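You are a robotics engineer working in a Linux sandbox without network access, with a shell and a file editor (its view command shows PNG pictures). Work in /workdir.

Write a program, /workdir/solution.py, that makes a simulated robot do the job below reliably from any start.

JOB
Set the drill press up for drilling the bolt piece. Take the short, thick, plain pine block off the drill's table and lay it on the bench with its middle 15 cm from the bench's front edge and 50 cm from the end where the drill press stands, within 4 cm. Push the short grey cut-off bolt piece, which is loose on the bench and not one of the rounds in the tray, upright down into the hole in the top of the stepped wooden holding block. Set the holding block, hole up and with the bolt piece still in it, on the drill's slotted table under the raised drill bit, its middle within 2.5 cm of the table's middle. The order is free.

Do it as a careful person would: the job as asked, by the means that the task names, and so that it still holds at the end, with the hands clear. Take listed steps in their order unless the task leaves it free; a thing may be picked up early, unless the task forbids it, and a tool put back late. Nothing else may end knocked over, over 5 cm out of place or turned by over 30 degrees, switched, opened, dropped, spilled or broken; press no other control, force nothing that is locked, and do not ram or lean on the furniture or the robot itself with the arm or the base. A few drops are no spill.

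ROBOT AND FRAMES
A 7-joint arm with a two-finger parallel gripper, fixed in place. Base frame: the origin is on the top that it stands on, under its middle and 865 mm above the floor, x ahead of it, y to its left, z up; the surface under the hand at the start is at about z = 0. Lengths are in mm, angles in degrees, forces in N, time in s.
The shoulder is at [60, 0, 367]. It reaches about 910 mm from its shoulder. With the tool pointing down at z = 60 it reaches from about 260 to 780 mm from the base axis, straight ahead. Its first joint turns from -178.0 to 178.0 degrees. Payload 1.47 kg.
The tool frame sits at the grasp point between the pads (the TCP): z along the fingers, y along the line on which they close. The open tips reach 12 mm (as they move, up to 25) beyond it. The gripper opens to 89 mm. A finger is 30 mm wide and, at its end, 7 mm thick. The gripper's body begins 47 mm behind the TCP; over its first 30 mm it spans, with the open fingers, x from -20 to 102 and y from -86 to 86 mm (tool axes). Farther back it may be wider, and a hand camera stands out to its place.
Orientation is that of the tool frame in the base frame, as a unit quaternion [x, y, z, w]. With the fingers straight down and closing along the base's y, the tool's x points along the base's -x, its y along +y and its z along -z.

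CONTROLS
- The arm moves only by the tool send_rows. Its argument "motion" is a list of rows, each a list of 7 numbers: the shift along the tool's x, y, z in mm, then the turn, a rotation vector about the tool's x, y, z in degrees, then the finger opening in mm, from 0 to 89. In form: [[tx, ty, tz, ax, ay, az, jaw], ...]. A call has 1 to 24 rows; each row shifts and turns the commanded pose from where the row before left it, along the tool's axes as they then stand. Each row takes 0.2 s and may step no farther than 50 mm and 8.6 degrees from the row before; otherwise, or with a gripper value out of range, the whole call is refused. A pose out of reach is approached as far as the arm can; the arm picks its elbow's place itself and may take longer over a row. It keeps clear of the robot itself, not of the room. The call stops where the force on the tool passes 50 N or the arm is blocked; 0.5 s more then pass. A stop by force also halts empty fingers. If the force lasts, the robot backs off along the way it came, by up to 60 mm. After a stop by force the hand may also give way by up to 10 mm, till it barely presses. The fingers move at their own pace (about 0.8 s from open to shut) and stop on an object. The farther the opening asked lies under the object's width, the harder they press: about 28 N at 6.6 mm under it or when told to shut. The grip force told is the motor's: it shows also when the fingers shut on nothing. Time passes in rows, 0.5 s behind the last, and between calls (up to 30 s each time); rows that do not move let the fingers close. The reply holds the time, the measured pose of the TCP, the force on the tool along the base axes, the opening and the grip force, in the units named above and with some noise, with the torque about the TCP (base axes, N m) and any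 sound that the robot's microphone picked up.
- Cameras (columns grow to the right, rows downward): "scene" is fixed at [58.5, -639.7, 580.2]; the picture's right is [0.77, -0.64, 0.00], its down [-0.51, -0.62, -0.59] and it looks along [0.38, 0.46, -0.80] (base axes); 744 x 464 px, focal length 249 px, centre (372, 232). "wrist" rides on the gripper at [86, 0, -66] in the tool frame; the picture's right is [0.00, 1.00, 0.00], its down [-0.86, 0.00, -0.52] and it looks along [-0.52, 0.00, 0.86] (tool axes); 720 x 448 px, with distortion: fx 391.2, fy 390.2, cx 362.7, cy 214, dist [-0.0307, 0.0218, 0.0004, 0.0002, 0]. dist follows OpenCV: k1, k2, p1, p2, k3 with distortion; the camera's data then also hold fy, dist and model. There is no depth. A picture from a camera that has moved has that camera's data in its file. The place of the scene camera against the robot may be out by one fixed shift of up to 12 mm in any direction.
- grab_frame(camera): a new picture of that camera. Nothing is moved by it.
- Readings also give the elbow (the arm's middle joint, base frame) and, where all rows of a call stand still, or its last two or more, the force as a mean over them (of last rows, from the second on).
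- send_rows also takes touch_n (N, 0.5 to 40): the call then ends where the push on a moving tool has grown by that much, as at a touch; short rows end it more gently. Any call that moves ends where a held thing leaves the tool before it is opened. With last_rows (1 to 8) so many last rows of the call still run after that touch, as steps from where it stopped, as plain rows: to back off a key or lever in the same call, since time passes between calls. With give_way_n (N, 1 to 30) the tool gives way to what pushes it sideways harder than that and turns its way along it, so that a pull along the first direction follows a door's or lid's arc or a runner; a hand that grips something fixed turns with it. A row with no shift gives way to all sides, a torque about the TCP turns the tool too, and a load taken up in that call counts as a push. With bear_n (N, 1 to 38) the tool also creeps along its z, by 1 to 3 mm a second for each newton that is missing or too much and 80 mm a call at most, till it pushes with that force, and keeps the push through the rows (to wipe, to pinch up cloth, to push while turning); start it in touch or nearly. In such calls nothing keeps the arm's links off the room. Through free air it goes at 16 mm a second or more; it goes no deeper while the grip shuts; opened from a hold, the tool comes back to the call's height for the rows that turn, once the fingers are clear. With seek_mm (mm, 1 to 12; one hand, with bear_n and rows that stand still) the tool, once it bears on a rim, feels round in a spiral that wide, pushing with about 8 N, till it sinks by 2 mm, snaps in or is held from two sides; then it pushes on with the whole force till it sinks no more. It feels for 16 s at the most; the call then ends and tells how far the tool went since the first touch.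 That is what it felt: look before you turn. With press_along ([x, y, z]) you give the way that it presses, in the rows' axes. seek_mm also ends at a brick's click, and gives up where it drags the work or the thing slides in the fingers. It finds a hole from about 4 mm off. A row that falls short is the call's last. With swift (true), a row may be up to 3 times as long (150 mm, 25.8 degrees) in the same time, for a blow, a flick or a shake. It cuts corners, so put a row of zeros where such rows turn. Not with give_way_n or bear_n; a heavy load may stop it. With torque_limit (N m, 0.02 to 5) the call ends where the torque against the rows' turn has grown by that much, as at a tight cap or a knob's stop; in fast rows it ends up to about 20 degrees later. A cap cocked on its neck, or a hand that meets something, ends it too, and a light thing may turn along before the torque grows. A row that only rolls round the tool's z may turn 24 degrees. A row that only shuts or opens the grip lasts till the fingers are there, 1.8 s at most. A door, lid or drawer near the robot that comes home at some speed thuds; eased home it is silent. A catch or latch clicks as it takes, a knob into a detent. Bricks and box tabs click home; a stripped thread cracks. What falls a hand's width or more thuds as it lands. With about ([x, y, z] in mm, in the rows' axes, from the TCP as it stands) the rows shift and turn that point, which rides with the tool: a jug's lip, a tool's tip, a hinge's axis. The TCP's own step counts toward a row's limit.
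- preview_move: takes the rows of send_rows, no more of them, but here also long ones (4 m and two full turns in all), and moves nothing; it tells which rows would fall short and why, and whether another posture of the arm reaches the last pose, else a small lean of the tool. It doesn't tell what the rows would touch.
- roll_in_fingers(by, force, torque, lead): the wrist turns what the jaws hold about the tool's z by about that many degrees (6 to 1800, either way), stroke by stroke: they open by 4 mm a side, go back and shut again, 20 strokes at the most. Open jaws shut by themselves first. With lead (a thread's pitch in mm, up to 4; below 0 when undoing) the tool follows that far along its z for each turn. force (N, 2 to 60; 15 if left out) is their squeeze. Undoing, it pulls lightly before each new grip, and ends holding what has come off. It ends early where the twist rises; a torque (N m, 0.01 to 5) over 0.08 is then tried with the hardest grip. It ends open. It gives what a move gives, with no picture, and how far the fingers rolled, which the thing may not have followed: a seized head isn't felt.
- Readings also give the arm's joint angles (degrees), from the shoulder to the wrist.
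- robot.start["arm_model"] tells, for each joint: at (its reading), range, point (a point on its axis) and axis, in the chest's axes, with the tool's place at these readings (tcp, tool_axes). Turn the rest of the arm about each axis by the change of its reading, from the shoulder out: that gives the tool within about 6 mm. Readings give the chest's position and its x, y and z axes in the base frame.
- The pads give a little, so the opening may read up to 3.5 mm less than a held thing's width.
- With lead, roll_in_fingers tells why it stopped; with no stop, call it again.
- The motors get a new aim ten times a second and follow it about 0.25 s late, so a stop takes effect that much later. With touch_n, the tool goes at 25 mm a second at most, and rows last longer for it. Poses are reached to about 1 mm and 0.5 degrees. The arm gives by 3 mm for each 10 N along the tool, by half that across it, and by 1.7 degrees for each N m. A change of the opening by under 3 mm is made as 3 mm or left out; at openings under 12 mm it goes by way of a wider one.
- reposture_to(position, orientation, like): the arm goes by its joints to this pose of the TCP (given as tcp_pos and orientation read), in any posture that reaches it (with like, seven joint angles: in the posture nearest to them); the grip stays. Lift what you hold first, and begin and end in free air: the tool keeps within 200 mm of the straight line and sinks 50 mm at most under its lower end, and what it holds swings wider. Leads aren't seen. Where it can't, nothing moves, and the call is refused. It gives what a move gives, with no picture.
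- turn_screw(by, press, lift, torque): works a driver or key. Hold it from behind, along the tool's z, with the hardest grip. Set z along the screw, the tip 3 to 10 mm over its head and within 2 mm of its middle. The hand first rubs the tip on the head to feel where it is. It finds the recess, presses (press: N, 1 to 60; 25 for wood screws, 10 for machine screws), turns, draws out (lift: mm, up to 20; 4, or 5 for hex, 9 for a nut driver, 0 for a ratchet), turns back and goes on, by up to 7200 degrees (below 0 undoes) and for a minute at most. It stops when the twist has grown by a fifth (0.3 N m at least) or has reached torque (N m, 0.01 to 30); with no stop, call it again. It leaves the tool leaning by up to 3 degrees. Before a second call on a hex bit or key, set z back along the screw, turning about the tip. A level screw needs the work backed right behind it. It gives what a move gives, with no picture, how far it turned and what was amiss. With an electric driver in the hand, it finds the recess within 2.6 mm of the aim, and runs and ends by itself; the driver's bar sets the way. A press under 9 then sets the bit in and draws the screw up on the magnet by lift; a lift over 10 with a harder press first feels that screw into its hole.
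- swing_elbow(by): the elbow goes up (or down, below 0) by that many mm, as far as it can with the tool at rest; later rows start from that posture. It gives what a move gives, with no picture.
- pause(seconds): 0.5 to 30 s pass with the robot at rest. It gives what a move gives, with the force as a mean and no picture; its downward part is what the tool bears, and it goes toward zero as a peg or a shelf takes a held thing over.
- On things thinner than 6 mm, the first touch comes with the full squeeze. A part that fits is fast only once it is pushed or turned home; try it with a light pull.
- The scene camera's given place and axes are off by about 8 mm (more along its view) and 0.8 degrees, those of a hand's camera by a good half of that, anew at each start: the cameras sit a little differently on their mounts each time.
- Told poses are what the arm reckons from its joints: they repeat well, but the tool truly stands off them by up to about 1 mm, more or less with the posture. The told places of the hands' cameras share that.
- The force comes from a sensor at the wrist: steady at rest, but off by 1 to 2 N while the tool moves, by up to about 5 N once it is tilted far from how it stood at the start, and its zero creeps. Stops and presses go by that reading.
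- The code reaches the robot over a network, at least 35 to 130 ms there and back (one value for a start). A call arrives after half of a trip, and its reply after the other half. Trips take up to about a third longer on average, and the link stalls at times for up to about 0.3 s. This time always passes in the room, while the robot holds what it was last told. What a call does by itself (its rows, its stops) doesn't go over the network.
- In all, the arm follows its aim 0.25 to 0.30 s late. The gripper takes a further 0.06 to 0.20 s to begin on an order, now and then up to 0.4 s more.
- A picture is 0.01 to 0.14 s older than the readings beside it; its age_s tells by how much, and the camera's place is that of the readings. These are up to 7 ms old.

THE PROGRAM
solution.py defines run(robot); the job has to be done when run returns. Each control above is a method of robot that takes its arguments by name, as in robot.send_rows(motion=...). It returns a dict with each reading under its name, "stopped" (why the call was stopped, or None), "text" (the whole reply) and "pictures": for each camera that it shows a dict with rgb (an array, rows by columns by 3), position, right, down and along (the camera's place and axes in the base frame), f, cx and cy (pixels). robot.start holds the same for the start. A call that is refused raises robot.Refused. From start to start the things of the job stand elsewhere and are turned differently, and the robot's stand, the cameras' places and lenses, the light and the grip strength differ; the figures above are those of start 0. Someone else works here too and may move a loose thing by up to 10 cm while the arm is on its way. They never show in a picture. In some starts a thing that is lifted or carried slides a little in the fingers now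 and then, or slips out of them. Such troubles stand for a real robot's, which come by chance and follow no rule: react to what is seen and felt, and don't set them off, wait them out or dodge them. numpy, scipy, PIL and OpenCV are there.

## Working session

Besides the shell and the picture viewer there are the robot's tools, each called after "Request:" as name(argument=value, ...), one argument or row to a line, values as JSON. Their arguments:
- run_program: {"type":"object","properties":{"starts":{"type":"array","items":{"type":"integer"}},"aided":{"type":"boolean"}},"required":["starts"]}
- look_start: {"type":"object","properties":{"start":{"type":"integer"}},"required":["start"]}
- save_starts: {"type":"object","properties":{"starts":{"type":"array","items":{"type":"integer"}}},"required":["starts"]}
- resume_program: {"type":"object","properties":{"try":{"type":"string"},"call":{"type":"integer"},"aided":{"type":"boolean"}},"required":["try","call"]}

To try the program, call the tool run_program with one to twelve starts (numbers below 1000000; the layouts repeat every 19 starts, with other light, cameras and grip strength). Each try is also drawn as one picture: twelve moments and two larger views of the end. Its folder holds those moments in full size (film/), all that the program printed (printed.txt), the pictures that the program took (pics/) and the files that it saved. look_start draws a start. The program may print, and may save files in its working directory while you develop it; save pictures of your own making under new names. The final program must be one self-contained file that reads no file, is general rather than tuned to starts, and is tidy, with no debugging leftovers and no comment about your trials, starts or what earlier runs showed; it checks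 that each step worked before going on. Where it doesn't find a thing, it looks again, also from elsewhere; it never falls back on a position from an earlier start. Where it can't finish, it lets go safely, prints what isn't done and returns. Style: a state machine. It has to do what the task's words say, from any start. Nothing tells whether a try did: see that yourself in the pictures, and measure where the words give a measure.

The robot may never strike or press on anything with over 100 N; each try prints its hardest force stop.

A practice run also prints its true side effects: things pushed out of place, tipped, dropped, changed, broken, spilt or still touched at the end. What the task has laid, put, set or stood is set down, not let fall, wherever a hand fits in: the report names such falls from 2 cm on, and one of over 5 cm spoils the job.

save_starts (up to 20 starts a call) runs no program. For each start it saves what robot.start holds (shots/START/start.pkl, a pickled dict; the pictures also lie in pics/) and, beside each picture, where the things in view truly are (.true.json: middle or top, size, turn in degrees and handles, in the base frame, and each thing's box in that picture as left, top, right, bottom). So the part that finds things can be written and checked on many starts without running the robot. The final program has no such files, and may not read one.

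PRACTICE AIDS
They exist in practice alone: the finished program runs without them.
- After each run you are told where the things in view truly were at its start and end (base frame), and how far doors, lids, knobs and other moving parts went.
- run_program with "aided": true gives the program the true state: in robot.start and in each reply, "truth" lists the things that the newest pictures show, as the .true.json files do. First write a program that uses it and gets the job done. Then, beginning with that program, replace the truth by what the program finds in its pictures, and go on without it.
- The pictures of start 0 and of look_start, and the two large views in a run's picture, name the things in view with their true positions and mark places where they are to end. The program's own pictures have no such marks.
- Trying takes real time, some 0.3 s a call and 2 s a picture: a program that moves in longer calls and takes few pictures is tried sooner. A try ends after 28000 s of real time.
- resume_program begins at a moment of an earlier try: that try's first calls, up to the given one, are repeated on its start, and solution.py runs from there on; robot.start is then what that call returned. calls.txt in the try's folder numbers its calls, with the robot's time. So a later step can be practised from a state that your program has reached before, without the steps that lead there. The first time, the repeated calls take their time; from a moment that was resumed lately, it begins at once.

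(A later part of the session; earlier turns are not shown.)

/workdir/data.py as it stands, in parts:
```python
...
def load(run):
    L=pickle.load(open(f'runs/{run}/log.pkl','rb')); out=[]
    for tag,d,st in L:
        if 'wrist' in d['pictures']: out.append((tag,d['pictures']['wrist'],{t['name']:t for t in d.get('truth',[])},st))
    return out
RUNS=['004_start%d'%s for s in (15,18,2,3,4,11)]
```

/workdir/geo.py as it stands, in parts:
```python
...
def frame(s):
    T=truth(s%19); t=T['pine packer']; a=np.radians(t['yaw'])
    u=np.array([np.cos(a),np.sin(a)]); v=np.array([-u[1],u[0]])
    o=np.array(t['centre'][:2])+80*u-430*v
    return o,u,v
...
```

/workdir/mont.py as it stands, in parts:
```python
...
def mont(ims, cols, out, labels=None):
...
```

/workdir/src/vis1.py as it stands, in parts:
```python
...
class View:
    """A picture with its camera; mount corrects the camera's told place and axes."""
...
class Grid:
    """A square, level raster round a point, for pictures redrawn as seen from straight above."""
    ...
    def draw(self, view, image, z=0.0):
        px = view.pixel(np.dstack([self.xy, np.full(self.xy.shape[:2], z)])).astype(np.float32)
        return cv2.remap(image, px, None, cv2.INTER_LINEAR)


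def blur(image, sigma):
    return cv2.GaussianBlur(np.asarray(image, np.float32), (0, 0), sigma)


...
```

```bash
cd /workdir && cat src/exp3.py src/exp5.py src/vis1.py geo.py data.py mont.py showlog.py; ls runs
```

```text
def run(robot):
    A=Arm(robot); T={t['name']:t for t in robot.start['truth']}
    def pic(tag,cam='wrist'):
        A.take(robot.pause(seconds=0.5))
        d=A.pic(tag,cam); T.update({t['name']:t for t in d['truth']})
        print('PIC',tag,A.d['tcp_pos'],[(t['name'][:3],t['centre'],t['yaw'],t['tilt']) for t in d['truth'] if t['name'] in ('pine packer','cut-off bolt piece','split holding block')])
    t=T['pine packer']; yaw=t['yaw']; a=np.radians(yaw); u=np.array([np.cos(a),np.sin(a),0]); v=np.array([-u[1],u[0],0]); Z=np.array([0,0,1.])
    o=np.array(t['centre'])+80*u-430*v; o[2]=0
    B=lambda a,b,c:o+a*u+b*v+c*Z
    xy=lambda n:np.array(T[n].get('centre',T[n].get('top')))*[1,1,0]
    dr=lambda a:np.array([np.cos(np.radians(a)),np.sin(np.radians(a)),0])
    sh=np.array([60,0,0.]); rad=lambda p:np.degrees(np.arctan2(p[1],p[0]-60))
    try:
        for az in (0,-45):
            A.repose(sh+440*dr(az)+420*Z,tool_axes(az,50)); pic('w')
        for p,da,l in ((B(-380,100,290),70,10),(B(-330,300,270),0,35),(B(-380,480,290),-70,10)):
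            A.repose(p,tool_axes(rad(p)+da,l)); pic('c')
        b=xy('cut-off bolt piece'); A.repose(b+130*Z,tool_axes(rad(b),25)); pic('b0')
        b=xy('cut-off bolt piece'); D=tool_axes(rad(b),0)
        A.travel(b+75*Z,D); pic('b1'); b=xy('cut-off bolt piece'); A.jaw=35
        A.go(b+62*Z,D); pic('b2'); b=xy('cut-off bolt piece'); A.go(b+62*Z,D); A.go(b+41*Z,D,touch_n=6); A.grip(0)
        A.go(b+100*Z,D); pic('b4'); h=xy('holding block bore'); D=tool_axes(yaw,0)
        A.travel(h+110*Z-15*u,D); pic('i0'); h=xy('holding block bore')
        A.go(h+100*Z,D); pic('i1')
        if A.d['finger_gap']>5:
            A.go(h+76*Z,D,step=2,touch_n=3)
            if A.d['stopped']:
                A.take(robot.send_rows(motion=[[0,0,0,0,0,0,0]]*4,bear_n=8,seek_mm=4)); print(A.d['text'])
            A.grip(16); A.go(A.p+30*Z,D); A.grip(70); pic('i4')
        else:
            A.grip(70); b=xy('cut-off bolt piece'); A.repose(b+200*Z,tool_axes(rad(b),25)); pic('lost'); b=xy('cut-off bolt piece');A.repose(b+100*Z,tool_axes(rad(b),25)); pic('lost')
        L=tool_axes(yaw,52)
        A.travel(B(-250,430,240),tool_axes(yaw+10,58)); pic('t0'); p=xy('pine packer')
        A.travel(p-100*u+190*Z,L); pic('t1'); p=xy('pine packer')
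        A.go(p-27*u+164*Z,L,touch_n=8); pic('t2'); A.grip(0)
        A.go(A.p+10*Z,L); A.go(B(-260,430,174),L); pic('t4')
        A.travel(B(-280,410,110),tool_axes(yaw+30,52))
        L2=tool_axes(yaw+90,52)
        A.travel(B(-500,150-27,100),L2); pic('t5')
        A.go(B(-500,150-27,45),L2); A.go(B(-500,150-27,27),L2,step=3,touch_n=4); A.grip(70); A.go(A.p+100*Z); pic('t6')
        h=xy('split holding block')
        A.repose(h+150*Z,tool_axes(yaw,31)); pic('h0'); h=xy('split holding block')
        A.travel(h-28*u+90*Z,L); pic('h1'); h=xy('split holding block')
        A.go(h-28*u+90*Z,L); A.go(h-28*u+35*Z,L,touch_n=8); pic('h2'); A.grip(0)
        A.go(A.p+40*Z,L); pic('h4')
        A.travel(B(-300,450,35+141),L); pic('h5')
        A.go(B(-200,450,35+140),L,touch_n=8); pic('h6')
        A.go(B(-108,450,35+140),L,touch_n=8); pic('h7')
        A.go(A.p-15*Z,L,step=2,touch_n=4); A.grip(72)
        A.go(B(-200,450,200),L); pic('h9')
    finally: A.save()
def run(robot):
    A=Arm(robot); A.jaw=0; A.show=lambda *a:None; Z=np.array([0,0,1.]); out=open('o.txt','w')
    az=-45; d=tool_axes(az,0)[:,0]; y=tool_axes(az,0)[:,1]
    Bt=np.array([0,0,41.3]); hole=np.array([463.4,-326.2,46.5])
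    foot=lambda:A.p+A.R@Bt
    def rel(): e=foot()-hole; return np.round([e@d,e@y,e[2]],1).tolist()
    def tr():
        T={t['name']:t for t in robot.grab_frame(camera='scene')['truth']+robot.grab_frame(camera='wrist')['truth']}; b=T['cut-off bolt piece']; h=T['split holding block']
        return b['centre'],b['tilt'],h['centre'],h['yaw'],h['tilt']
    for mode,tilt,ex,ey in [('b',15,0,0),('b',15,0,1),('b',15,1.5,-1.5),('b',15,-1.5,1.5),('b',15,0,-2.5),('p',15,0,0),('p',15,0,1),('p',15,1.5,-1.5),('p',15,-1.5,1.5),('p',15,0,-2.5)]:
        R=tool_axes(az,tilt); tgt=hole+(3+ex)*d+ey*y+6*Z-R@Bt
        A.go(tgt,R); A.go(tgt,R); r0=rel()
        A.go(A.p-10*Z,step=1,touch_n=2); r1=rel()
        dn=A.R.T@-Z
        if mode=='b':
            A.take(robot.send_rows(motion=[[*map(float,A.R.T@(-0.7*d)),0,0,0,0]]*8,bear_n=3,press_along=dn.tolist())); r2=rel(); f2=A.d['force']; s2=A.d['stopped']
            A.take(robot.send_rows(motion=[[0,0,0,0,-tilt/8,0,0]]*8+[[0]*7]*3,bear_n=3,about=Bt.tolist())); r3=rel(); f3=A.d['force']
        else:
            A.take(robot.send_rows(motion=[[*map(float,A.R.T@(-0.7*d-0.3*Z)),0,0,0,0]]*8)); r2=rel(); f2=A.d['force']; s2=A.d['stopped']
            A.take(robot.send_rows(motion=[[0,0,0.3,0,-tilt/8,0,0]]*8,about=Bt.tolist())); r3=rel(); f3=A.d['force']
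        A.go(A.p-Z*(foot()[2]-36),step=1.5,touch_n=10); r4=rel(); f4=A.d['force']
        print(mode,ex,ey,'hov',r0,'touch',r1,'slid',r2,f2,s2,'up',r3,f3,'push',r4,tr(),file=out,flush=True)
        if r4[2]<-4: hole[:2]=foot()[:2]
        A.go(A.p+Z*(56-foot()[2]),step=3)
import numpy as np, cv2
from scipy.optimize import least_squares
from scipy.spatial.transform import Rotation

UP = np.array([0.0, 0.0, 1.0])


def heading(deg):
    """Level unit vector at this azimuth."""
    return np.array([np.cos(np.radians(deg)), np.sin(np.radians(deg)), 0.0])


def azimuth(v):
    return float(np.degrees(np.arctan2(v[1], v[0])))


def wrap(deg, period=360.0):
    return (deg + period / 2) % period - period / 2


def at(p, z):
    return np.array([p[0], p[1], z], float)


class View:
    """A picture with its camera; mount corrects the camera's told place and axes."""

    def __init__(self, picture, mount=np.zeros(6)):
        self.picture = picture
        self.rgb = np.asarray(picture["rgb"], np.float32)
        told = np.column_stack([picture[k] for k in ("right", "down", "along")])
        self.axes = (Rotation.from_matrix(told) * Rotation.from_rotvec(mount[3:], degrees=True)).as_matrix()
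        self.eye = np.asarray(picture["position"], float) + told @ mount[:3]
        self.focal = np.array([picture["f"], picture.get("fy", picture["f"])])
        self.centre = np.array([picture["cx"], picture["cy"]])
        self.dist = np.asarray(picture.get("dist", np.zeros(5)), float)

    def _distort(self, n):
        k1, k2, p1, p2, k3 = self.dist
        x, y = n[..., 0], n[..., 1]
        r = np.minimum(x * x + y * y, 4.0)
        s = 1 + r * (k1 + r * (k2 + r * k3))
        return np.stack([x * s + 2 * p1 * x * y + p2 * (r + 2 * x * x),
                         y * s + p1 * (r + 2 * y * y) + 2 * p2 * x * y], -1)

    def pixel(self, points):
        c = (np.asarray(points, float) - self.eye) @ self.axes
        n = np.clip(c[..., :2] / np.maximum(c[..., 2:], 1e-3), -9, 9)
        return self._distort(n) * self.focal + self.centre

    def ray(self, pixels):
        seen = (np.asarray(pixels, float) - self.centre) / self.focal
        n = seen
        for _ in range(4):
            n = n + seen - self._distort(n)
        return np.concatenate([n, np.ones_like(n[..., :1])], -1) @ self.axes.T

    def point(self, pixels, z):
        """Where the rays of these pixels meet the level plane at height z."""
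        d = self.ray(pixels)
        return self.eye + d * (z - self.eye[2]) / np.minimum(d[..., 2:], -1e-3)


class Grid:
    """A square, level raster round a point, for pictures redrawn as seen from straight above."""

    def __init__(self, middle, half, step):
        self.step = step
        self.size = 2 * int(half / step) + 1
        self.origin = np.asarray(middle[:2], float) - self.size // 2 * step
        self.xy = self.place(np.dstack(np.meshgrid(np.arange(self.size), np.arange(self.size))))

    def place(self, cells):
        return self.origin + np.asarray(cells) * self.step

    def cell(self, points):
        return (np.asarray(points)[..., :2] - self.origin) / self.step

    def draw(self, view, image, z=0.0):
        px = view.pixel(np.dstack([self.xy, np.full(self.xy.shape[:2], z)])).astype(np.float32)
        return cv2.remap(image, px, None, cv2.INTER_LINEAR)


def blur(image, sigma):
    return cv2.GaussianBlur(np.asarray(image, np.float32), (0, 0), sigma)


def disc(radius):
    return cv2.getStructuringElement(cv2.MORPH_ELLIPSE, (2 * int(radius) + 1,) * 2)
import pickle, json, sys, numpy as np
def truth(s):
    T={}
    for c in ('scene','wrist'):
        for t in json.load(open(f'shots/{s}/pics/000_{c}.true.json'))['things']: T[t['name']]=t
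    return T
def frame(s):
    T=truth(s%19); t=T['pine packer']; a=np.radians(t['yaw'])
    u=np.array([np.cos(a),np.sin(a)]); v=np.array([-u[1],u[0]])
    o=np.array(t['centre'][:2])+80*u-430*v
    return o,u,v
if __name__=='__main__':
  for s in range(19):
    T=truth(s); o,u,v=frame(s)
    d=pickle.load(open(f'shots/{s}/start.pkl','rb'))
    f=lambda p: np.round([(np.array(p[:2])-o)@u,(np.array(p[:2])-o)@v])
    r=lambda p: round(np.hypot(p[0]-60,p[1]))
    b=T.get('cut-off bolt piece',{'centre':[0,0]})['centre']; h=T['split holding block']['centre']
    print(s,'sh',f([60,0]),'bolt',f(b),r(b),'blk',f(h),r(h),'table r',r(T['pine packer']['centre']),'tcp',f(d['tcp_pos']),d['joint angles'])
  T={}
  for s in range(19):
    o,u,v=frame(s)
    for n,t in truth(s).items():
        p=t.get('centre',t.get('top')); T[n]=(np.round([(np.array(p[:2])-o)@u,(np.array(p[:2])-o)@v,p[2]]),t.get('size'))
  for n in T: print(n,T[n])
import pickle, numpy as np, glob
def load(run):
    L=pickle.load(open(f'runs/{run}/log.pkl','rb')); out=[]
    for tag,d,st in L:
        if 'wrist' in d['pictures']: out.append((tag,d['pictures']['wrist'],{t['name']:t for t in d.get('truth',[])},st))
    return out
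RUNS=['004_start%d'%s for s in (15,18,2,3,4,11)]
import cv2, numpy as np, sys
def mont(ims, cols, out, labels=None):
    h=max(i.shape[0] for i in ims); w=max(i.shape[1] for i in ims)
    rows=(len(ims)+cols-1)//cols
    M=np.zeros((rows*h,cols*w,3),np.uint8)
    for k,i in enumerate(ims):
        if i.ndim==2: i=cv2.cvtColor(i,cv2.COLOR_GRAY2BGR)
        i=i.copy()
        if labels: cv2.putText(i,str(labels[k]),(4,16),0,0.55,(0,255,255),1)
        M[k//cols*h:k//cols*h+i.shape[0],k%cols*w:k%cols*w+i.shape[1]]=i
    cv2.imwrite(out,M)
if __name__=='__main__':
    for c in ('scene','wrist'):
        for a in (0,1):
            ss=list(range(1+a*9,10+a*9))
            mont([cv2.imread(f'shots/{s}/pics/000_{c}.png') for s in ss],3,f'v/{c}{a}.png',ss)
import pickle,sys,numpy as np
from mont import mont
L=pickle.load(open(sys.argv[1]+'/log.pkl','rb')); tags=sys.argv[2:]
ims=[];lab=[]
for tag,d,st in L:
    if tag in tags:
        p=list(d['pictures'].values())[0]; ims.append(np.ascontiguousarray(p['rgb'][...,::-1])); lab.append(tag)
mont(ims,3 if len(ims)>4 else 2,'v/l.png',lab)
002_start5
003_start5
004_start11
004_start15
004_start18
004_start2
004_start3
004_start4
005_start3
006_start3
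```

```bash
cd /workdir && python geo.py && python showlog.py runs/004_start3 w c b0 b1 b2 b4
```

```text
0 sh [-837.  243.] bolt [-224.  313.] 618 blk [-264.  208.] 575 table r 780 tcp [-416.  -17.] [-75.9, 3.2, -0.8, 97.5, 0.1, 79.4, 103.3]
1 sh [-837.  192.] bolt [-880.  149.] 60 blk [-238.   77.] 610 table r 794 tcp [-542.  449.] [77.9, -42.3, -55.4, 111.6, -33.9, 94.7, -152.2]
2 sh [-888.  192.] bolt [-469.  216.] 419 blk [-192.   50.] 709 table r 842 tcp [-507.  338.] [-47.2, -15.0, 20.2, 115.1, 5.2, 79.0, 151.3]
3 sh [-837.  192.] bolt [-457.  247.] 384 blk [-327.  248.] 513 table r 794 tcp [-393.  292.] [-27.8, -4.1, -4.3, 115.2, -0.4, 68.8, 148.1]
4 sh [-787.  192.] bolt [-233.  545.] 657 blk [-226.  170.] 562 table r 746 tcp [-424.  117.] [-62.1, -20.8, 4.3, 117.5, 1.5, 83.2, 121.7]
5 sh [-837.  192.] bolt [-401.  420.] 492 blk [-305.  185.] 532 table r 794 tcp [-404.  239.] [-24.1, -8.0, -13.9, 118.8, -2.1, 69.1, 142.8]
6 sh [-888.  192.] bolt [-235.  472.] 710 blk [-311.  157.] 578 table r 842 tcp [-689.  526.] [88.6, -39.7, -56.2, 121.8, -32.3, 84.0, -136.7]
7 sh [-787.  192.] bolt [-306.  238.] 484 blk [-193.  207.] 594 table r 746 tcp [-470.   49.] [-76.2, -24.9, 5.9, 136.7, 2.6, 68.1, 108.1]
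8 sh [-738.  192.] bolt [-282.  364.] 486 blk [-262.  111.] 483 table r 699 tcp [-310.  216.] [-44.1, -9.8, 2.1, 113.7, 0.4, 76.1, 137.9]
9 sh [-837.  192.] bolt [-358.  186.] 479 blk [-306.   27.] 556 table r 794 tcp [-417.   40.] [-66.8, -5.6, 1.8, 117.5, 0.2, 68.1, 114.9]
10 sh [-838.  192.] bolt [-313.  378.] 557 blk [-283.  179.] 555 table r 794 tcp [-662.  462.] [66.6, -41.5, -36.4, 124.3, -23.2, 91.0, -142.8]
11 sh [-738.  242.] bolt [-216.  472.] 570 blk [-270.   44.] 508 table r 684 tcp [-409.  -10.] [-87.4, -11.5, 4.6, 125.5, 1.0, 66.0, 96.7]
12 sh [-787.  242.] bolt [-434.  163.] 361 blk [-318.  131.] 482 table r 732 tcp [-360.   13.] [-71.7, 2.1, -1.5, 110.3, 0.0, 67.6, 106.9]
13 sh [-837.  192.] bolt [-214.  216.] 623 blk [-330.  151.] 509 table r 794 tcp [-521.  449.] [77.8, -43.5, -63.7, 120.6, -38.4, 83.9, -153.1]
14 sh [-888.  192.] bolt [-252.  380.] 663 blk [-317.  121.] 575 table r 842 tcp [-521.   28.] [-75.2, -13.9, 5.6, 127.1, 1.4, 66.8, 109.6]
15 sh [-920.  200.] bolt [-347.  211.] 573 blk [-195.  136.] 728 table r 871 tcp [-597.  572.] [42.3, 3.1, 6.9, 106.7, -0.4, 70.2, -130.7]
16 sh [-920.  200.] bolt [-365.  185.] 555 blk [-270.  111.] 656 table r 871 tcp [-591.  158.] [-79.0, -49.7, 44.9, 122.7, 32.7, 96.0, 137.6]
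17 sh [-787.  242.] bolt [-258.  290.] 531 blk [-221.  200.] 568 table r 732 tcp [-549.  437.] [71.9, -58.5, -42.4, 123.6, -36.3, 103.6, -143.5]
18 sh [-738.  242.] bolt [-253.  244.] 484 blk [-296.  116.] 459 table r 684 tcp [-373.  190.] [-57.2, -20.1, 3.6, 134.0, 1.4, 66.3, 125.6]
pine packer (array([-80., 430., 151.]), [75.0, 45.0, 32.0])
cut-off bolt piece (array([-253.,  244.,   14.]), [10.0, 10.0, 27.0])
holding block bore (array([-291.,  116.,   23.]), [10.0, 10.0])
split holding block (array([-296.,  116.,   23.]), [172.0, 52.0, 47.0])
top of the drill table (array([-80., 450., 135.]), [156.0, 160.0])
workbench (array([-920.,  450.,    0.]), [1440.0, 840.0])
quill lock lever (array([-127.,  409.,  407.]), None)
rusty screw clamp (array([-525.,  352.,   12.]), [160.0, 99.0, 25.0])
12 mm drill bit (array([-544.,  710.,   84.]), [12.0, 12.0, 151.0])
clamp pad (array([-513.,  315.,   12.]), None)
clamp screw (array([-419.,  315.,   13.]), None)
start button (array([-84., 388., 424.]), None)
speed dial (array([-64., 383., 454.]), None)
chuck collar (array([-69., 452., 350.]), None)
chuck sleeve (array([-69., 452., 326.]), None)
stop button (array([-45., 391., 424.]), None)
9.5 mm drill bit (array([-69., 452., 260.]), [10.0, 10.0, 130.0])
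8 mm drill bit (array([-646.,  710.,   67.]), [8.0, 8.0, 117.0])
7 mm drill bit (array([-680.,  710.,   63.]), [7.0, 7.0, 109.0])
10 mm drill bit (array([-578.,  710.,   75.]), [10.0, 10.0, 133.0])
6 mm drill bit (array([-714.,  710.,   55.]), [6.0, 6.0, 93.0])
vice screw (array([-749.,  370.,   43.]), None)
thread tap (array([-635.,  475.,    9.]), [90.0, 16.0, 112.0])
aluminium flat bar (array([-740.,  520.,    5.]), [70.0, 28.0, 10.0])
5 mm drill bit (array([-748.,  710.,   51.]), [5.0, 5.0, 86.0])
centre punch (array([-630.,  560.,    4.]), [10.0, 9.0, 100.0])
work lamp button (array([-550.,  880.,  285.]), None)
feed handle (array([ 13., 492., 433.]), None)
drill table (array([-84., 476., 126.]), None)
steel round (array([-389.,  518.,    9.]), [10.0, 10.0, 27.0])
dip pot (array([-510.,  610.,   25.]), [52.0, 52.0, 50.0])
drill bit stand (array([-680.,  710.,   17.]), [320.0, 56.0, 34.0])
quill (array([-69., 452., 427.]), None)
```

View /workdir/v/l.png

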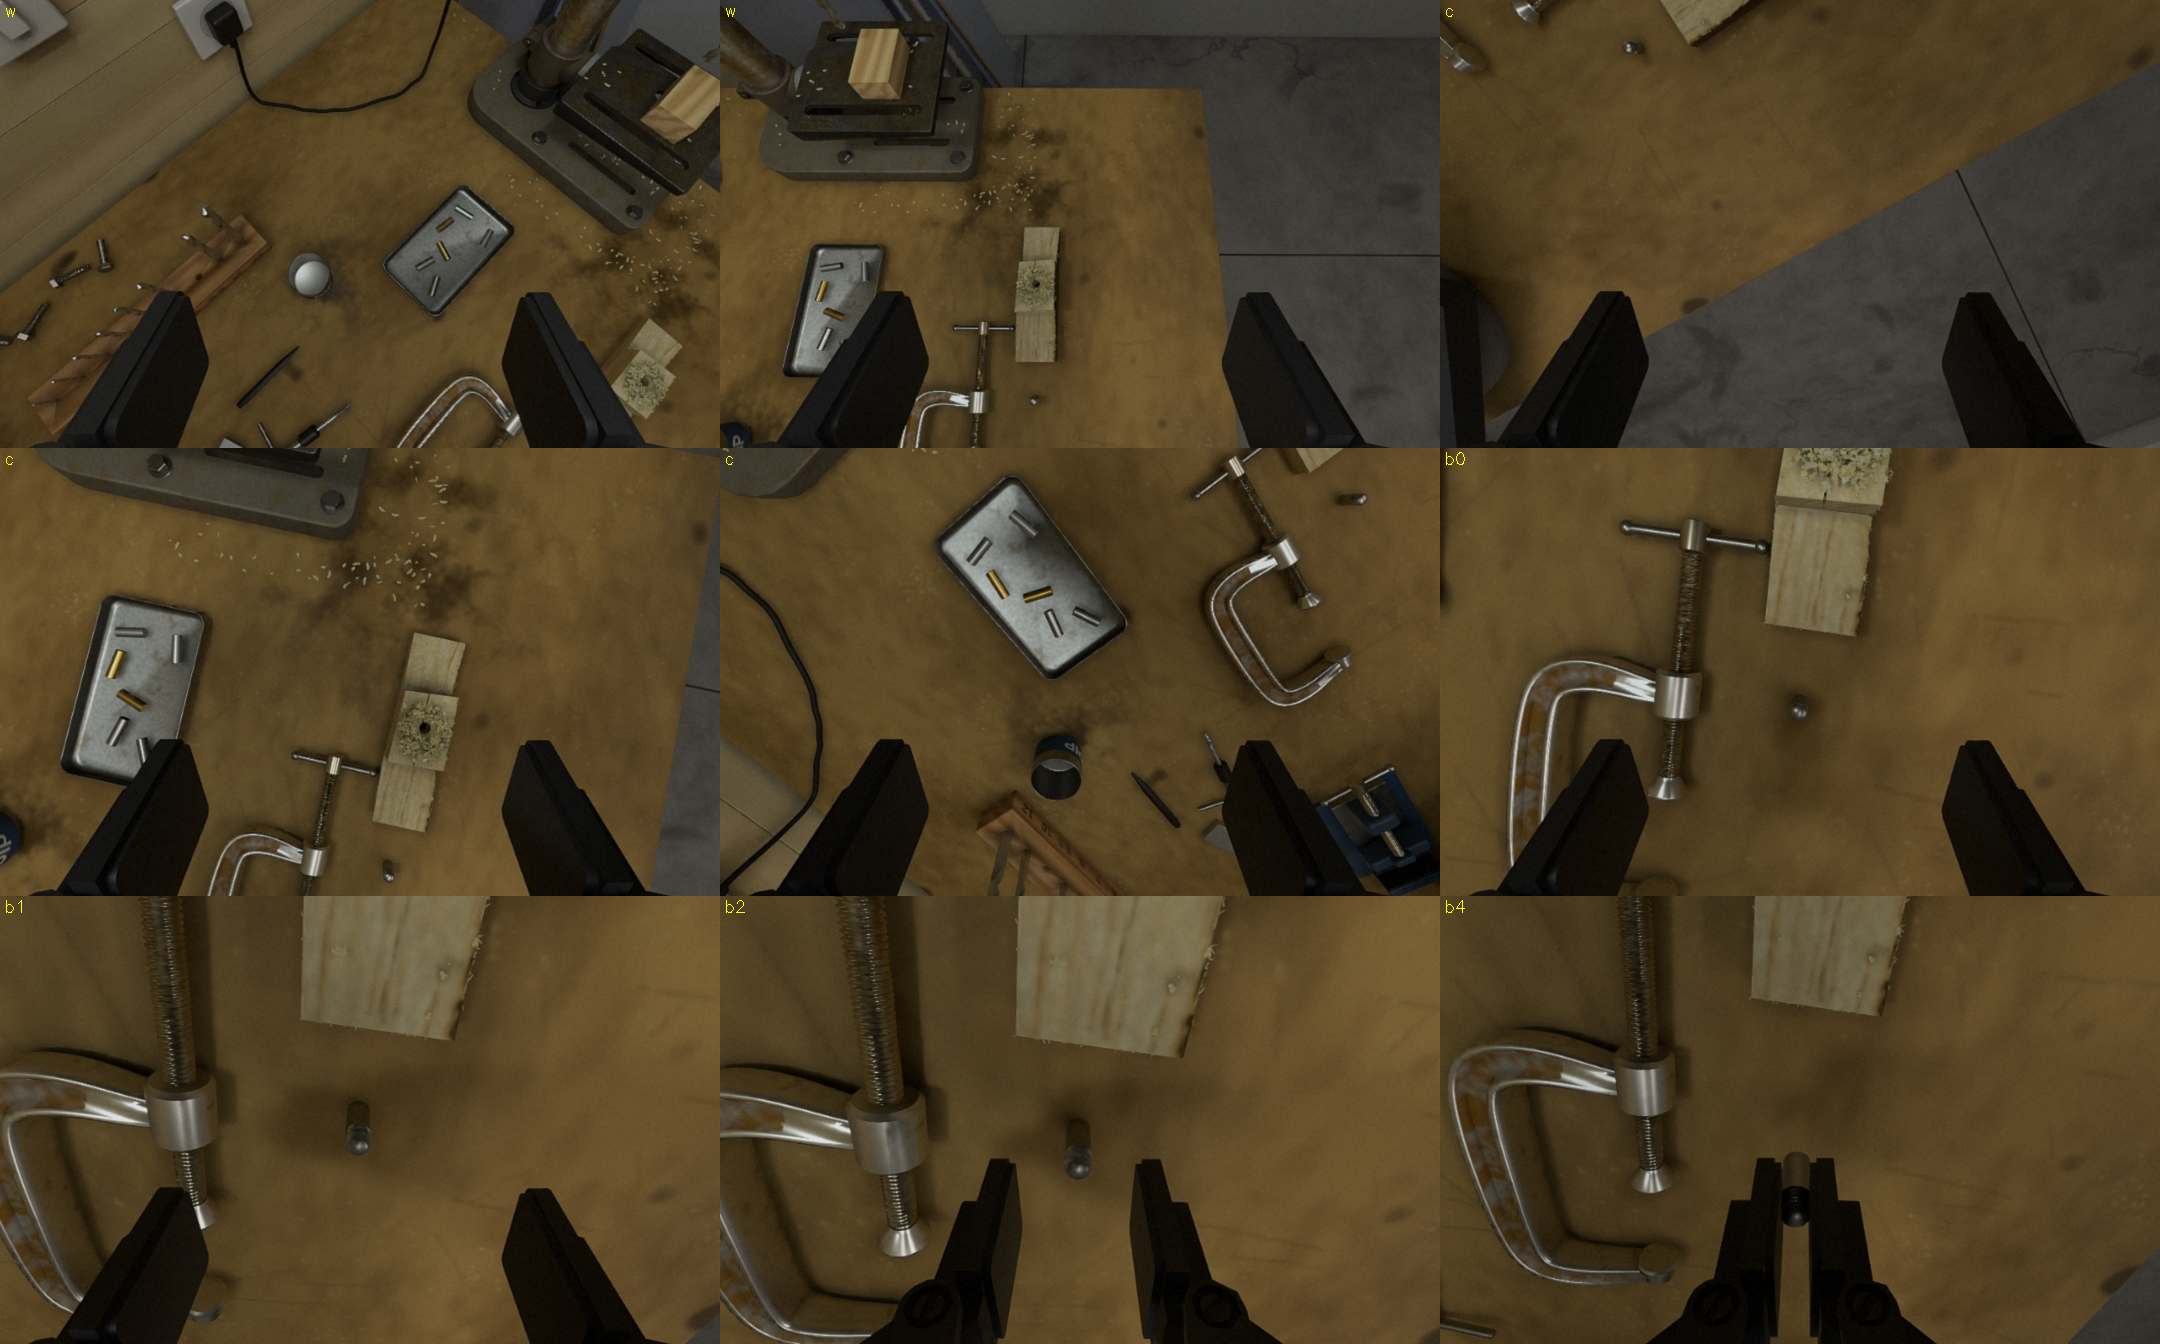

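View /workdir/start0/pics/000_scene.png

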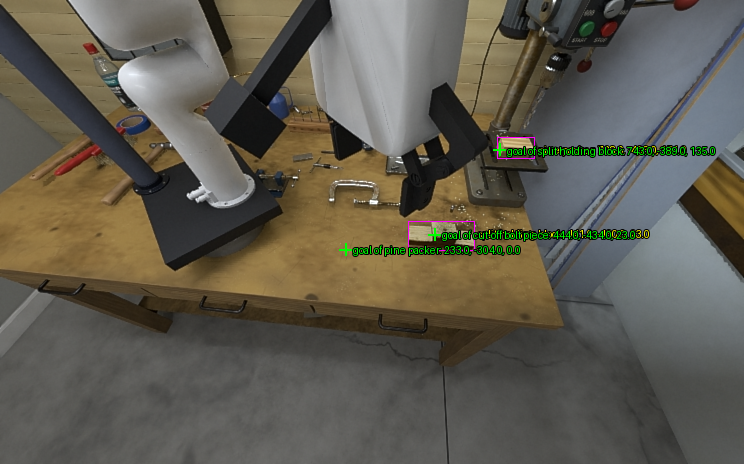

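```bash
cd /workdir && cat > t_cal.py <<'EOF'
import sys,time; sys.path.insert(0,'src')
from vis1 import *
from data import *
from mont import mont
def chroma(view,s=1.2):
    c=np.log(blur(view.rgb,s)+4); return np.dstack([c[...,0]-c[...,1],c[...,1]-c[...,2]]),c[...,1]
for run in RUNS[:1]:
    L=load(run)
    print([ (t,st['finger_gap']) for t,p,T,st in L])
    print({k:v for k,v in L[0][1].items() if k!='rgb'})
ims=[];lab=[]
for run in RUNS:
    for t,p,T,st in load(run):
        if t in('w','c'):
            v=View(p); g=Grid([400,-150],450,2.0); ims.append(np.clip(g.draw(v,v.rgb)*1.5,0,255).astype(np.uint8)[::-1,:,::-1].copy()); lab.append(run[4:]+t)
mont(ims[:20],5,'v/a.png',lab)
EOF
python t_cal.py
```

```text
[('w', 88.8), ('w', 88.8), ('c', 88.8), ('c', 88.8), ('c', 88.8), ('b0', 88.8), ('b1', 88.8), ('b2', 35.1), ('b4', 9.6), ('i0', 9.6), ('i1', 9.6), ('i4', 69.6), ('t0', 69.6), ('t1', 69.6), ('t2', 69.6), ('t4', 44.7), ('t5', 44.7), ('t6', 69.9), ('h0', 69.9), ('h1', 69.9), ('h2', 69.9), ('h4', 49.2), ('h5', 49.2), ('h6', 49.2), ('h7', 49.2), ('h9', 72.3)]
{'position': array([505.3,  -0.7, 528.8]), 'right': array([ 3.3e-03, -1.0e+00,  6.0e-04]), 'down': array([-0.946 , -0.0033, -0.3241]), 'along': array([ 3.241e-01,  4.000e-04, -9.460e-01]), 'f': 391.2, 'cx': 362.7, 'cy': 214.0, 'fy': 390.2, 'dist': array([-0.0307,  0.0218,  0.0004,  0.0002,  0.    ]), 'model': 'radial', 'age_s': 0.122}
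```

View /workdir/v/a.png

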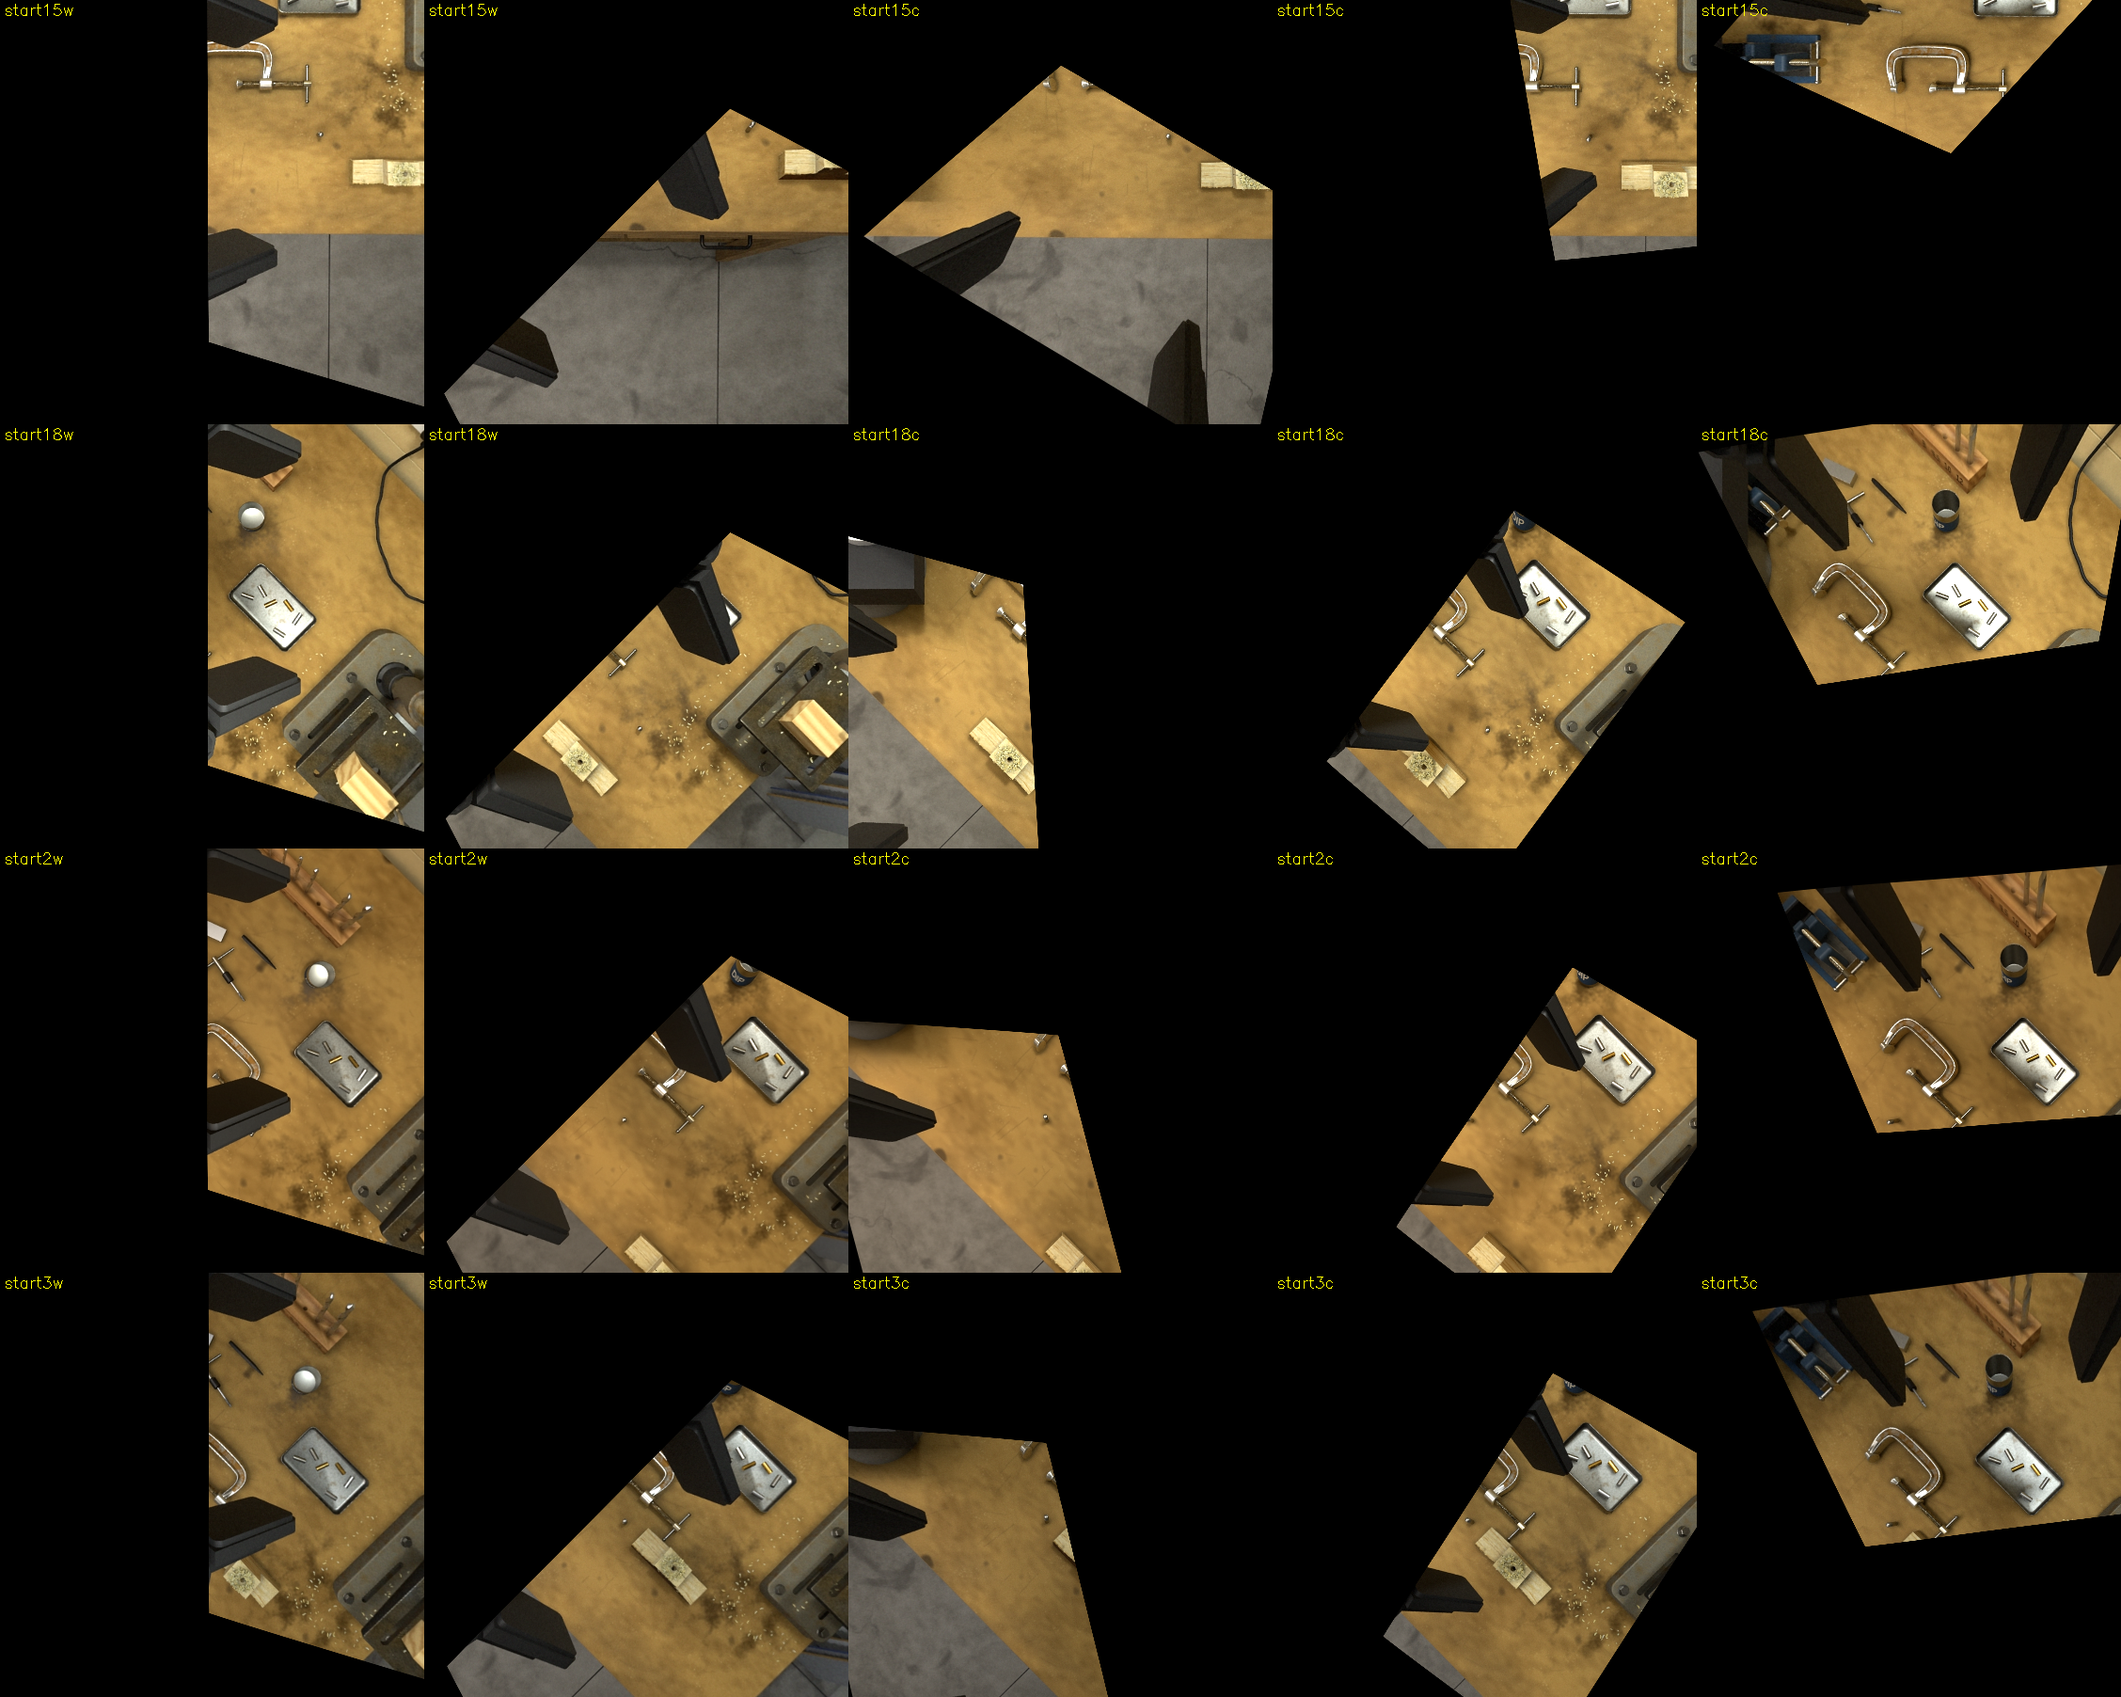

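```bash
cd /workdir && cat > src/vis1.py <<'EOF'
import itertools

import cv2
import numpy as np
from scipy.optimize import least_squares, minimize
from scipy.spatial.transform import Rotation

UP = np.array([0.0, 0.0, 1.0])


def heading(deg):
    """Level unit vector at this azimuth."""
    return np.array([np.cos(np.radians(deg)), np.sin(np.radians(deg)), 0.0])


def azimuth(v):
    return float(np.degrees(np.arctan2(v[1], v[0])))


def wrap(deg, period=360.0):
    return (deg + period / 2) % period - period / 2


def at(p, z):
    return np.array([p[0], p[1], z], float)


def apart(a, b):
    """Level distance of two points."""
    return float(np.hypot(a[0] - b[0], a[1] - b[1]))


def blur(image, sigma):
    return cv2.GaussianBlur(np.asarray(image, np.float32), (0, 0), sigma)


def disc(radius):
    return cv2.getStructuringElement(cv2.MORPH_ELLIPSE, (2 * int(radius) + 1,) * 2)


def grow(mask, radius):
    return cv2.dilate(mask.astype(np.uint8), disc(radius)) > 0


def shrink(mask, radius):
    return cv2.erode(mask.astype(np.uint8), disc(radius)) > 0


def tip_reach(gap):
    """How far the finger tips stand beyond the TCP at this opening."""
    return 25.0 - 13.0 * (gap / 89.0) ** 2.3


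class View:
    """A picture of the hand camera; mount corrects the camera's told place and axes."""

    def __init__(self, picture, tcp, tool, gap, mount):
        self.picture, self.tcp, self.tool, self.gap = picture, tcp, tool, gap
        self.focal = np.array([picture["f"], picture.get("fy", picture["f"])])
        self.centre = np.array([picture["cx"], picture["cy"]])
        self.dist = np.asarray(picture.get("dist", np.zeros(5)), float)
        self.remount(mount)
        logs = np.log(blur(picture["rgb"], 0.8) + 4)
        self.light = logs[..., 1]
        self.warmth = logs[..., 0] - logs[..., 2]

    def remount(self, mount):
        told = np.column_stack([self.picture[k] for k in ("right", "down", "along")])
        self.axes = (Rotation.from_matrix(told) * Rotation.from_rotvec(mount[3:], degrees=True)).as_matrix()
        self.eye = np.asarray(self.picture["position"], float) + told @ mount[:3]

    def _distort(self, n):
        k1, k2, p1, p2, k3 = self.dist
        x, y = n[..., 0], n[..., 1]
        r = np.minimum(x * x + y * y, 4.0)
        s = 1 + r * (k1 + r * (k2 + r * k3))
        return np.stack([x * s + 2 * p1 * x * y + p2 * (r + 2 * x * x),
                         y * s + p1 * (r + 2 * y * y) + 2 * p2 * x * y], -1)

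    def pixel(self, points):
        c = (np.asarray(points, float) - self.eye) @ self.axes
        n = np.clip(c[..., :2] / np.maximum(c[..., 2:], 1e-3), -9, 9)
        return self._distort(n) * self.focal + self.centre

    def ray(self, pixels):
        seen = (np.asarray(pixels, float) - self.centre) / self.focal
        n = seen
        for _ in range(4):
            n = n + seen - self._distort(n)
        return np.concatenate([n, np.ones_like(n[..., :1])], -1) @ self.axes.T

    def point(self, pixels, z):
        """Where the rays of these pixels meet the level plane at height z."""
        d = self.ray(pixels)
        return self.eye + d * (z - self.eye[2]) / np.minimum(d[..., 2:], -1e-3)

    def outline(self, points):
        """Mask of the convex hull of these points."""
        mask = np.zeros(self.light.shape, np.uint8)
        hull = cv2.convexHull(np.round(self.pixel(points) * 8).astype(np.int32))
        return cv2.fillConvexPoly(mask, hull, 1, shift=3) > 0

    def unhidden(self, margin=2.0):
        """Mask of the pixels that the fingers do not cover."""
        mask = np.ones(self.light.shape, bool)
        tip = tip_reach(self.gap)
        for side in (-1, 1):
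            finger = [(x * (15 + margin), side * (self.gap / 2 + y), z) for x in (-1, 1)
                      for y, z in ((-margin, tip + margin), (8 + margin, tip + margin), (-margin, tip - 70), (22 + margin, tip - 70))]
            mask &= ~self.outline(self.tcp + np.array(finger) @ self.tool.T)
        return mask


class Grid:
    """A square, level raster round a point, for pictures redrawn as seen from straight above."""

    def __init__(self, middle, half, step):
        self.step = step
        self.size = 2 * int(half / step) + 1
        self.origin = np.asarray(middle[:2], float) - self.size // 2 * step
        self.xy = self.place(np.dstack(np.meshgrid(np.arange(self.size), np.arange(self.size))))

    def place(self, cells):
        return self.origin + np.asarray(cells) * self.step

    def cell(self, points):
        return (np.asarray(points)[..., :2] - self.origin) / self.step

    def draw(self, view, z, *images):
        px = view.pixel(np.dstack([self.xy, np.full(self.xy.shape[:2], z)])).astype(np.float32)
        return [cv2.remap(np.asarray(image, np.float32), px, None, cv2.INTER_LINEAR) for image in images]


def match_patches(first, second, usable, half=20, reach=20):
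    """Pairs of cells at which two level redrawings show the same patch of the bench."""
    pairs = []
    border = half + reach
    for row, col in itertools.product(range(border, len(first) - border, half), repeat=2):
        if not usable[row, col]:
            continue
        patch = first[row - half:row + half + 1, col - half:col + half + 1]
        around = second[row - border:row + border + 1, col - border:col + border + 1]
        score = cv2.matchTemplate(around, patch, cv2.TM_CCOEFF_NORMED)
        _, best, _, (x, y) = cv2.minMaxLoc(score)
        if best > 0.55 and 0 < x < 2 * reach and 0 < y < 2 * reach:
            fine = [(b - a) / (2 * (2 * best - a - b) + 1e-9)
                    for a, b in ((score[y, x - 1], score[y, x + 1]), (score[y - 1, x], score[y + 1, x]))]
            pairs.append([(col, row), (col + x - reach + fine[0], row + y - reach + fine[1])])
    return np.array(pairs).reshape(-1, 2, 2)


def calibrate(views, middle, wood, mount):
    """The camera mount with which all views agree on the bench's grain, and the misfit in mm."""
    grid = Grid(middle, 320, 1.0)
    maps = []
    for view in views:
        bare = (blur(view.warmth, 3) > 0.7 * wood) & view.unhidden(7)
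        light, seen = grid.draw(view, 0.0, view.light, bare)
        maps.append((blur(light, 1.0) - blur(light, 5.0), cv2.blur(seen, (55, 55)) > 0.995))
    matches = []
    for (a, (grain_a, seen_a)), (b, (grain_b, seen_b)) in itertools.combinations(zip(views, maps), 2):
        cells = match_patches(grain_a, grain_b, seen_a & seen_b)
        places = np.concatenate([grid.place(cells), np.zeros((len(cells), 2, 1))], -1)
        matches.append((a, a.pixel(places[:, 0]), b, b.pixel(places[:, 1])))

    def misfit(x):
        for view in views:
            view.remount(x)
        gaps = [(a.point(pa, 0.0) - b.point(pb, 0.0))[:, :2].ravel() for a, pa, b, pb in matches]
        return np.concatenate(gaps + [x[:3] / 8, x[3:]])

    for scale in (3.0, 0.4):
        fit = least_squares(misfit, mount, loss="cauchy", f_scale=scale, diff_step=None)
        mount = fit.x
    misfit(mount)
    return mount, len(fit.fun) // 2, float(np.median(np.abs(fit.fun)))
EOF
cat >> data.py <<'EOF'
def views(run,View,mount=np.zeros(6)):
    from scipy.spatial.transform import Rotation
    out=[]
    for t,p,T,st in load(run):
        v=View(p,np.array(st['tcp_pos']),Rotation.from_quat(st['orientation']).as_matrix(),st['finger_gap'],mount); v.tag=t; v.T=T; out.append(v)
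    return out
EOF
cat > t_cal.py <<'EOF'
import sys,time; sys.path.insert(0,'src')
from vis1 import *
from data import *
from geo import frame
from mont import mont
np.set_printoptions(precision=2,suppress=True)
M={};ims=[]
for run in RUNS:
    V=views(run,View); o,u,v=frame(int(run[9:])); mid=o-330*u+300*v
    wood=np.median(V[3].warmth[V[3].unhidden()])
    for sel in ([0,1,2,3,4],[0,1,2,3,4,5,6]):
        t=time.time(); m,n,e=calibrate([V[i] for i in sel],mid,wood,np.zeros(6)); m,n,e=calibrate([V[i] for i in sel],mid,wood,m); print(run,round(wood,2),m,n,round(e,2),round(time.time()-t,1))
    M[run]=m
    for w in V:
        w.remount(m)
        if w.tag in('b1','b2','i0','i1'):
            if w.tag[0]=='b': c=np.array(w.T['cut-off bolt piece']['centre']); zs=(0,26.5)
            else: c=np.array(w.T['holding block bore']['top']); zs=(46.5,)
            px=w.pixel(at(c,np.mean(zs))); x,y=px.astype(int)-40
            im=cv2.resize(np.clip(w.picture['rgb'][y:y+80,x:x+80,::-1]*1.6,0,255).astype(np.uint8),None,fx=3,fy=3,interpolation=cv2.INTER_CUBIC)
            for z in zs:
                for a in range(0,360,20): cv2.circle(im,tuple(np.round((w.pixel(at(c,z)+5*heading(a))-[x,y]+.5)*3-.5).astype(int)),1,(0,0,255),-1)
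            ims.append(im)
pickle.dump(M,open('mounts.pkl','wb'))
mont(ims,8,'v/a.png')
EOF
python t_cal.py
```

```text
004_start15 0.81 [ 1.04 -5.98  5.28  0.09  0.29 -0.4 ] 413 0.26 1.3
004_start15 0.81 [ 1.6  -5.64  5.45  0.14  0.26 -0.41] 645 0.25 2.0
004_start18 0.83 [-0.41  2.95  0.62 -0.25 -0.13  0.01] 216 0.2 1.0
004_start18 0.83 [-2.05  3.34 -0.04 -0.19  0.1   0.13] 362 0.19 1.6
004_start2 0.9 [ 0.15 -1.93 -0.4  -0.09  0.3   0.06] 554 0.15 1.2
004_start2 0.9 [ 0.05 -1.97 -0.41 -0.09  0.31  0.06] 738 0.16 1.9
004_start3 0.81 [ 1.79 -2.65 -0.02 -0.78  0.24 -0.19] 448 0.28 1.4
004_start3 0.81 [ 2.34 -2.25 -0.06 -0.7   0.2  -0.18] 560 0.35 2.3
004_start4 0.89 [-1.17 -0.99 11.59 -0.01  0.46 -0.3 ] 281 0.22 1.1
004_start4 0.89 [-1.18 -1.15 11.64 -0.03  0.46 -0.3 ] 301 0.23 1.7
004_start11 0.89 [-6.97  1.84  5.65  0.01  0.43 -0.3 ] 255 0.17 0.9
004_start11 0.89 [-6.79  1.62  5.75 -0.02  0.41 -0.3 ] 283 0.18 1.5
```

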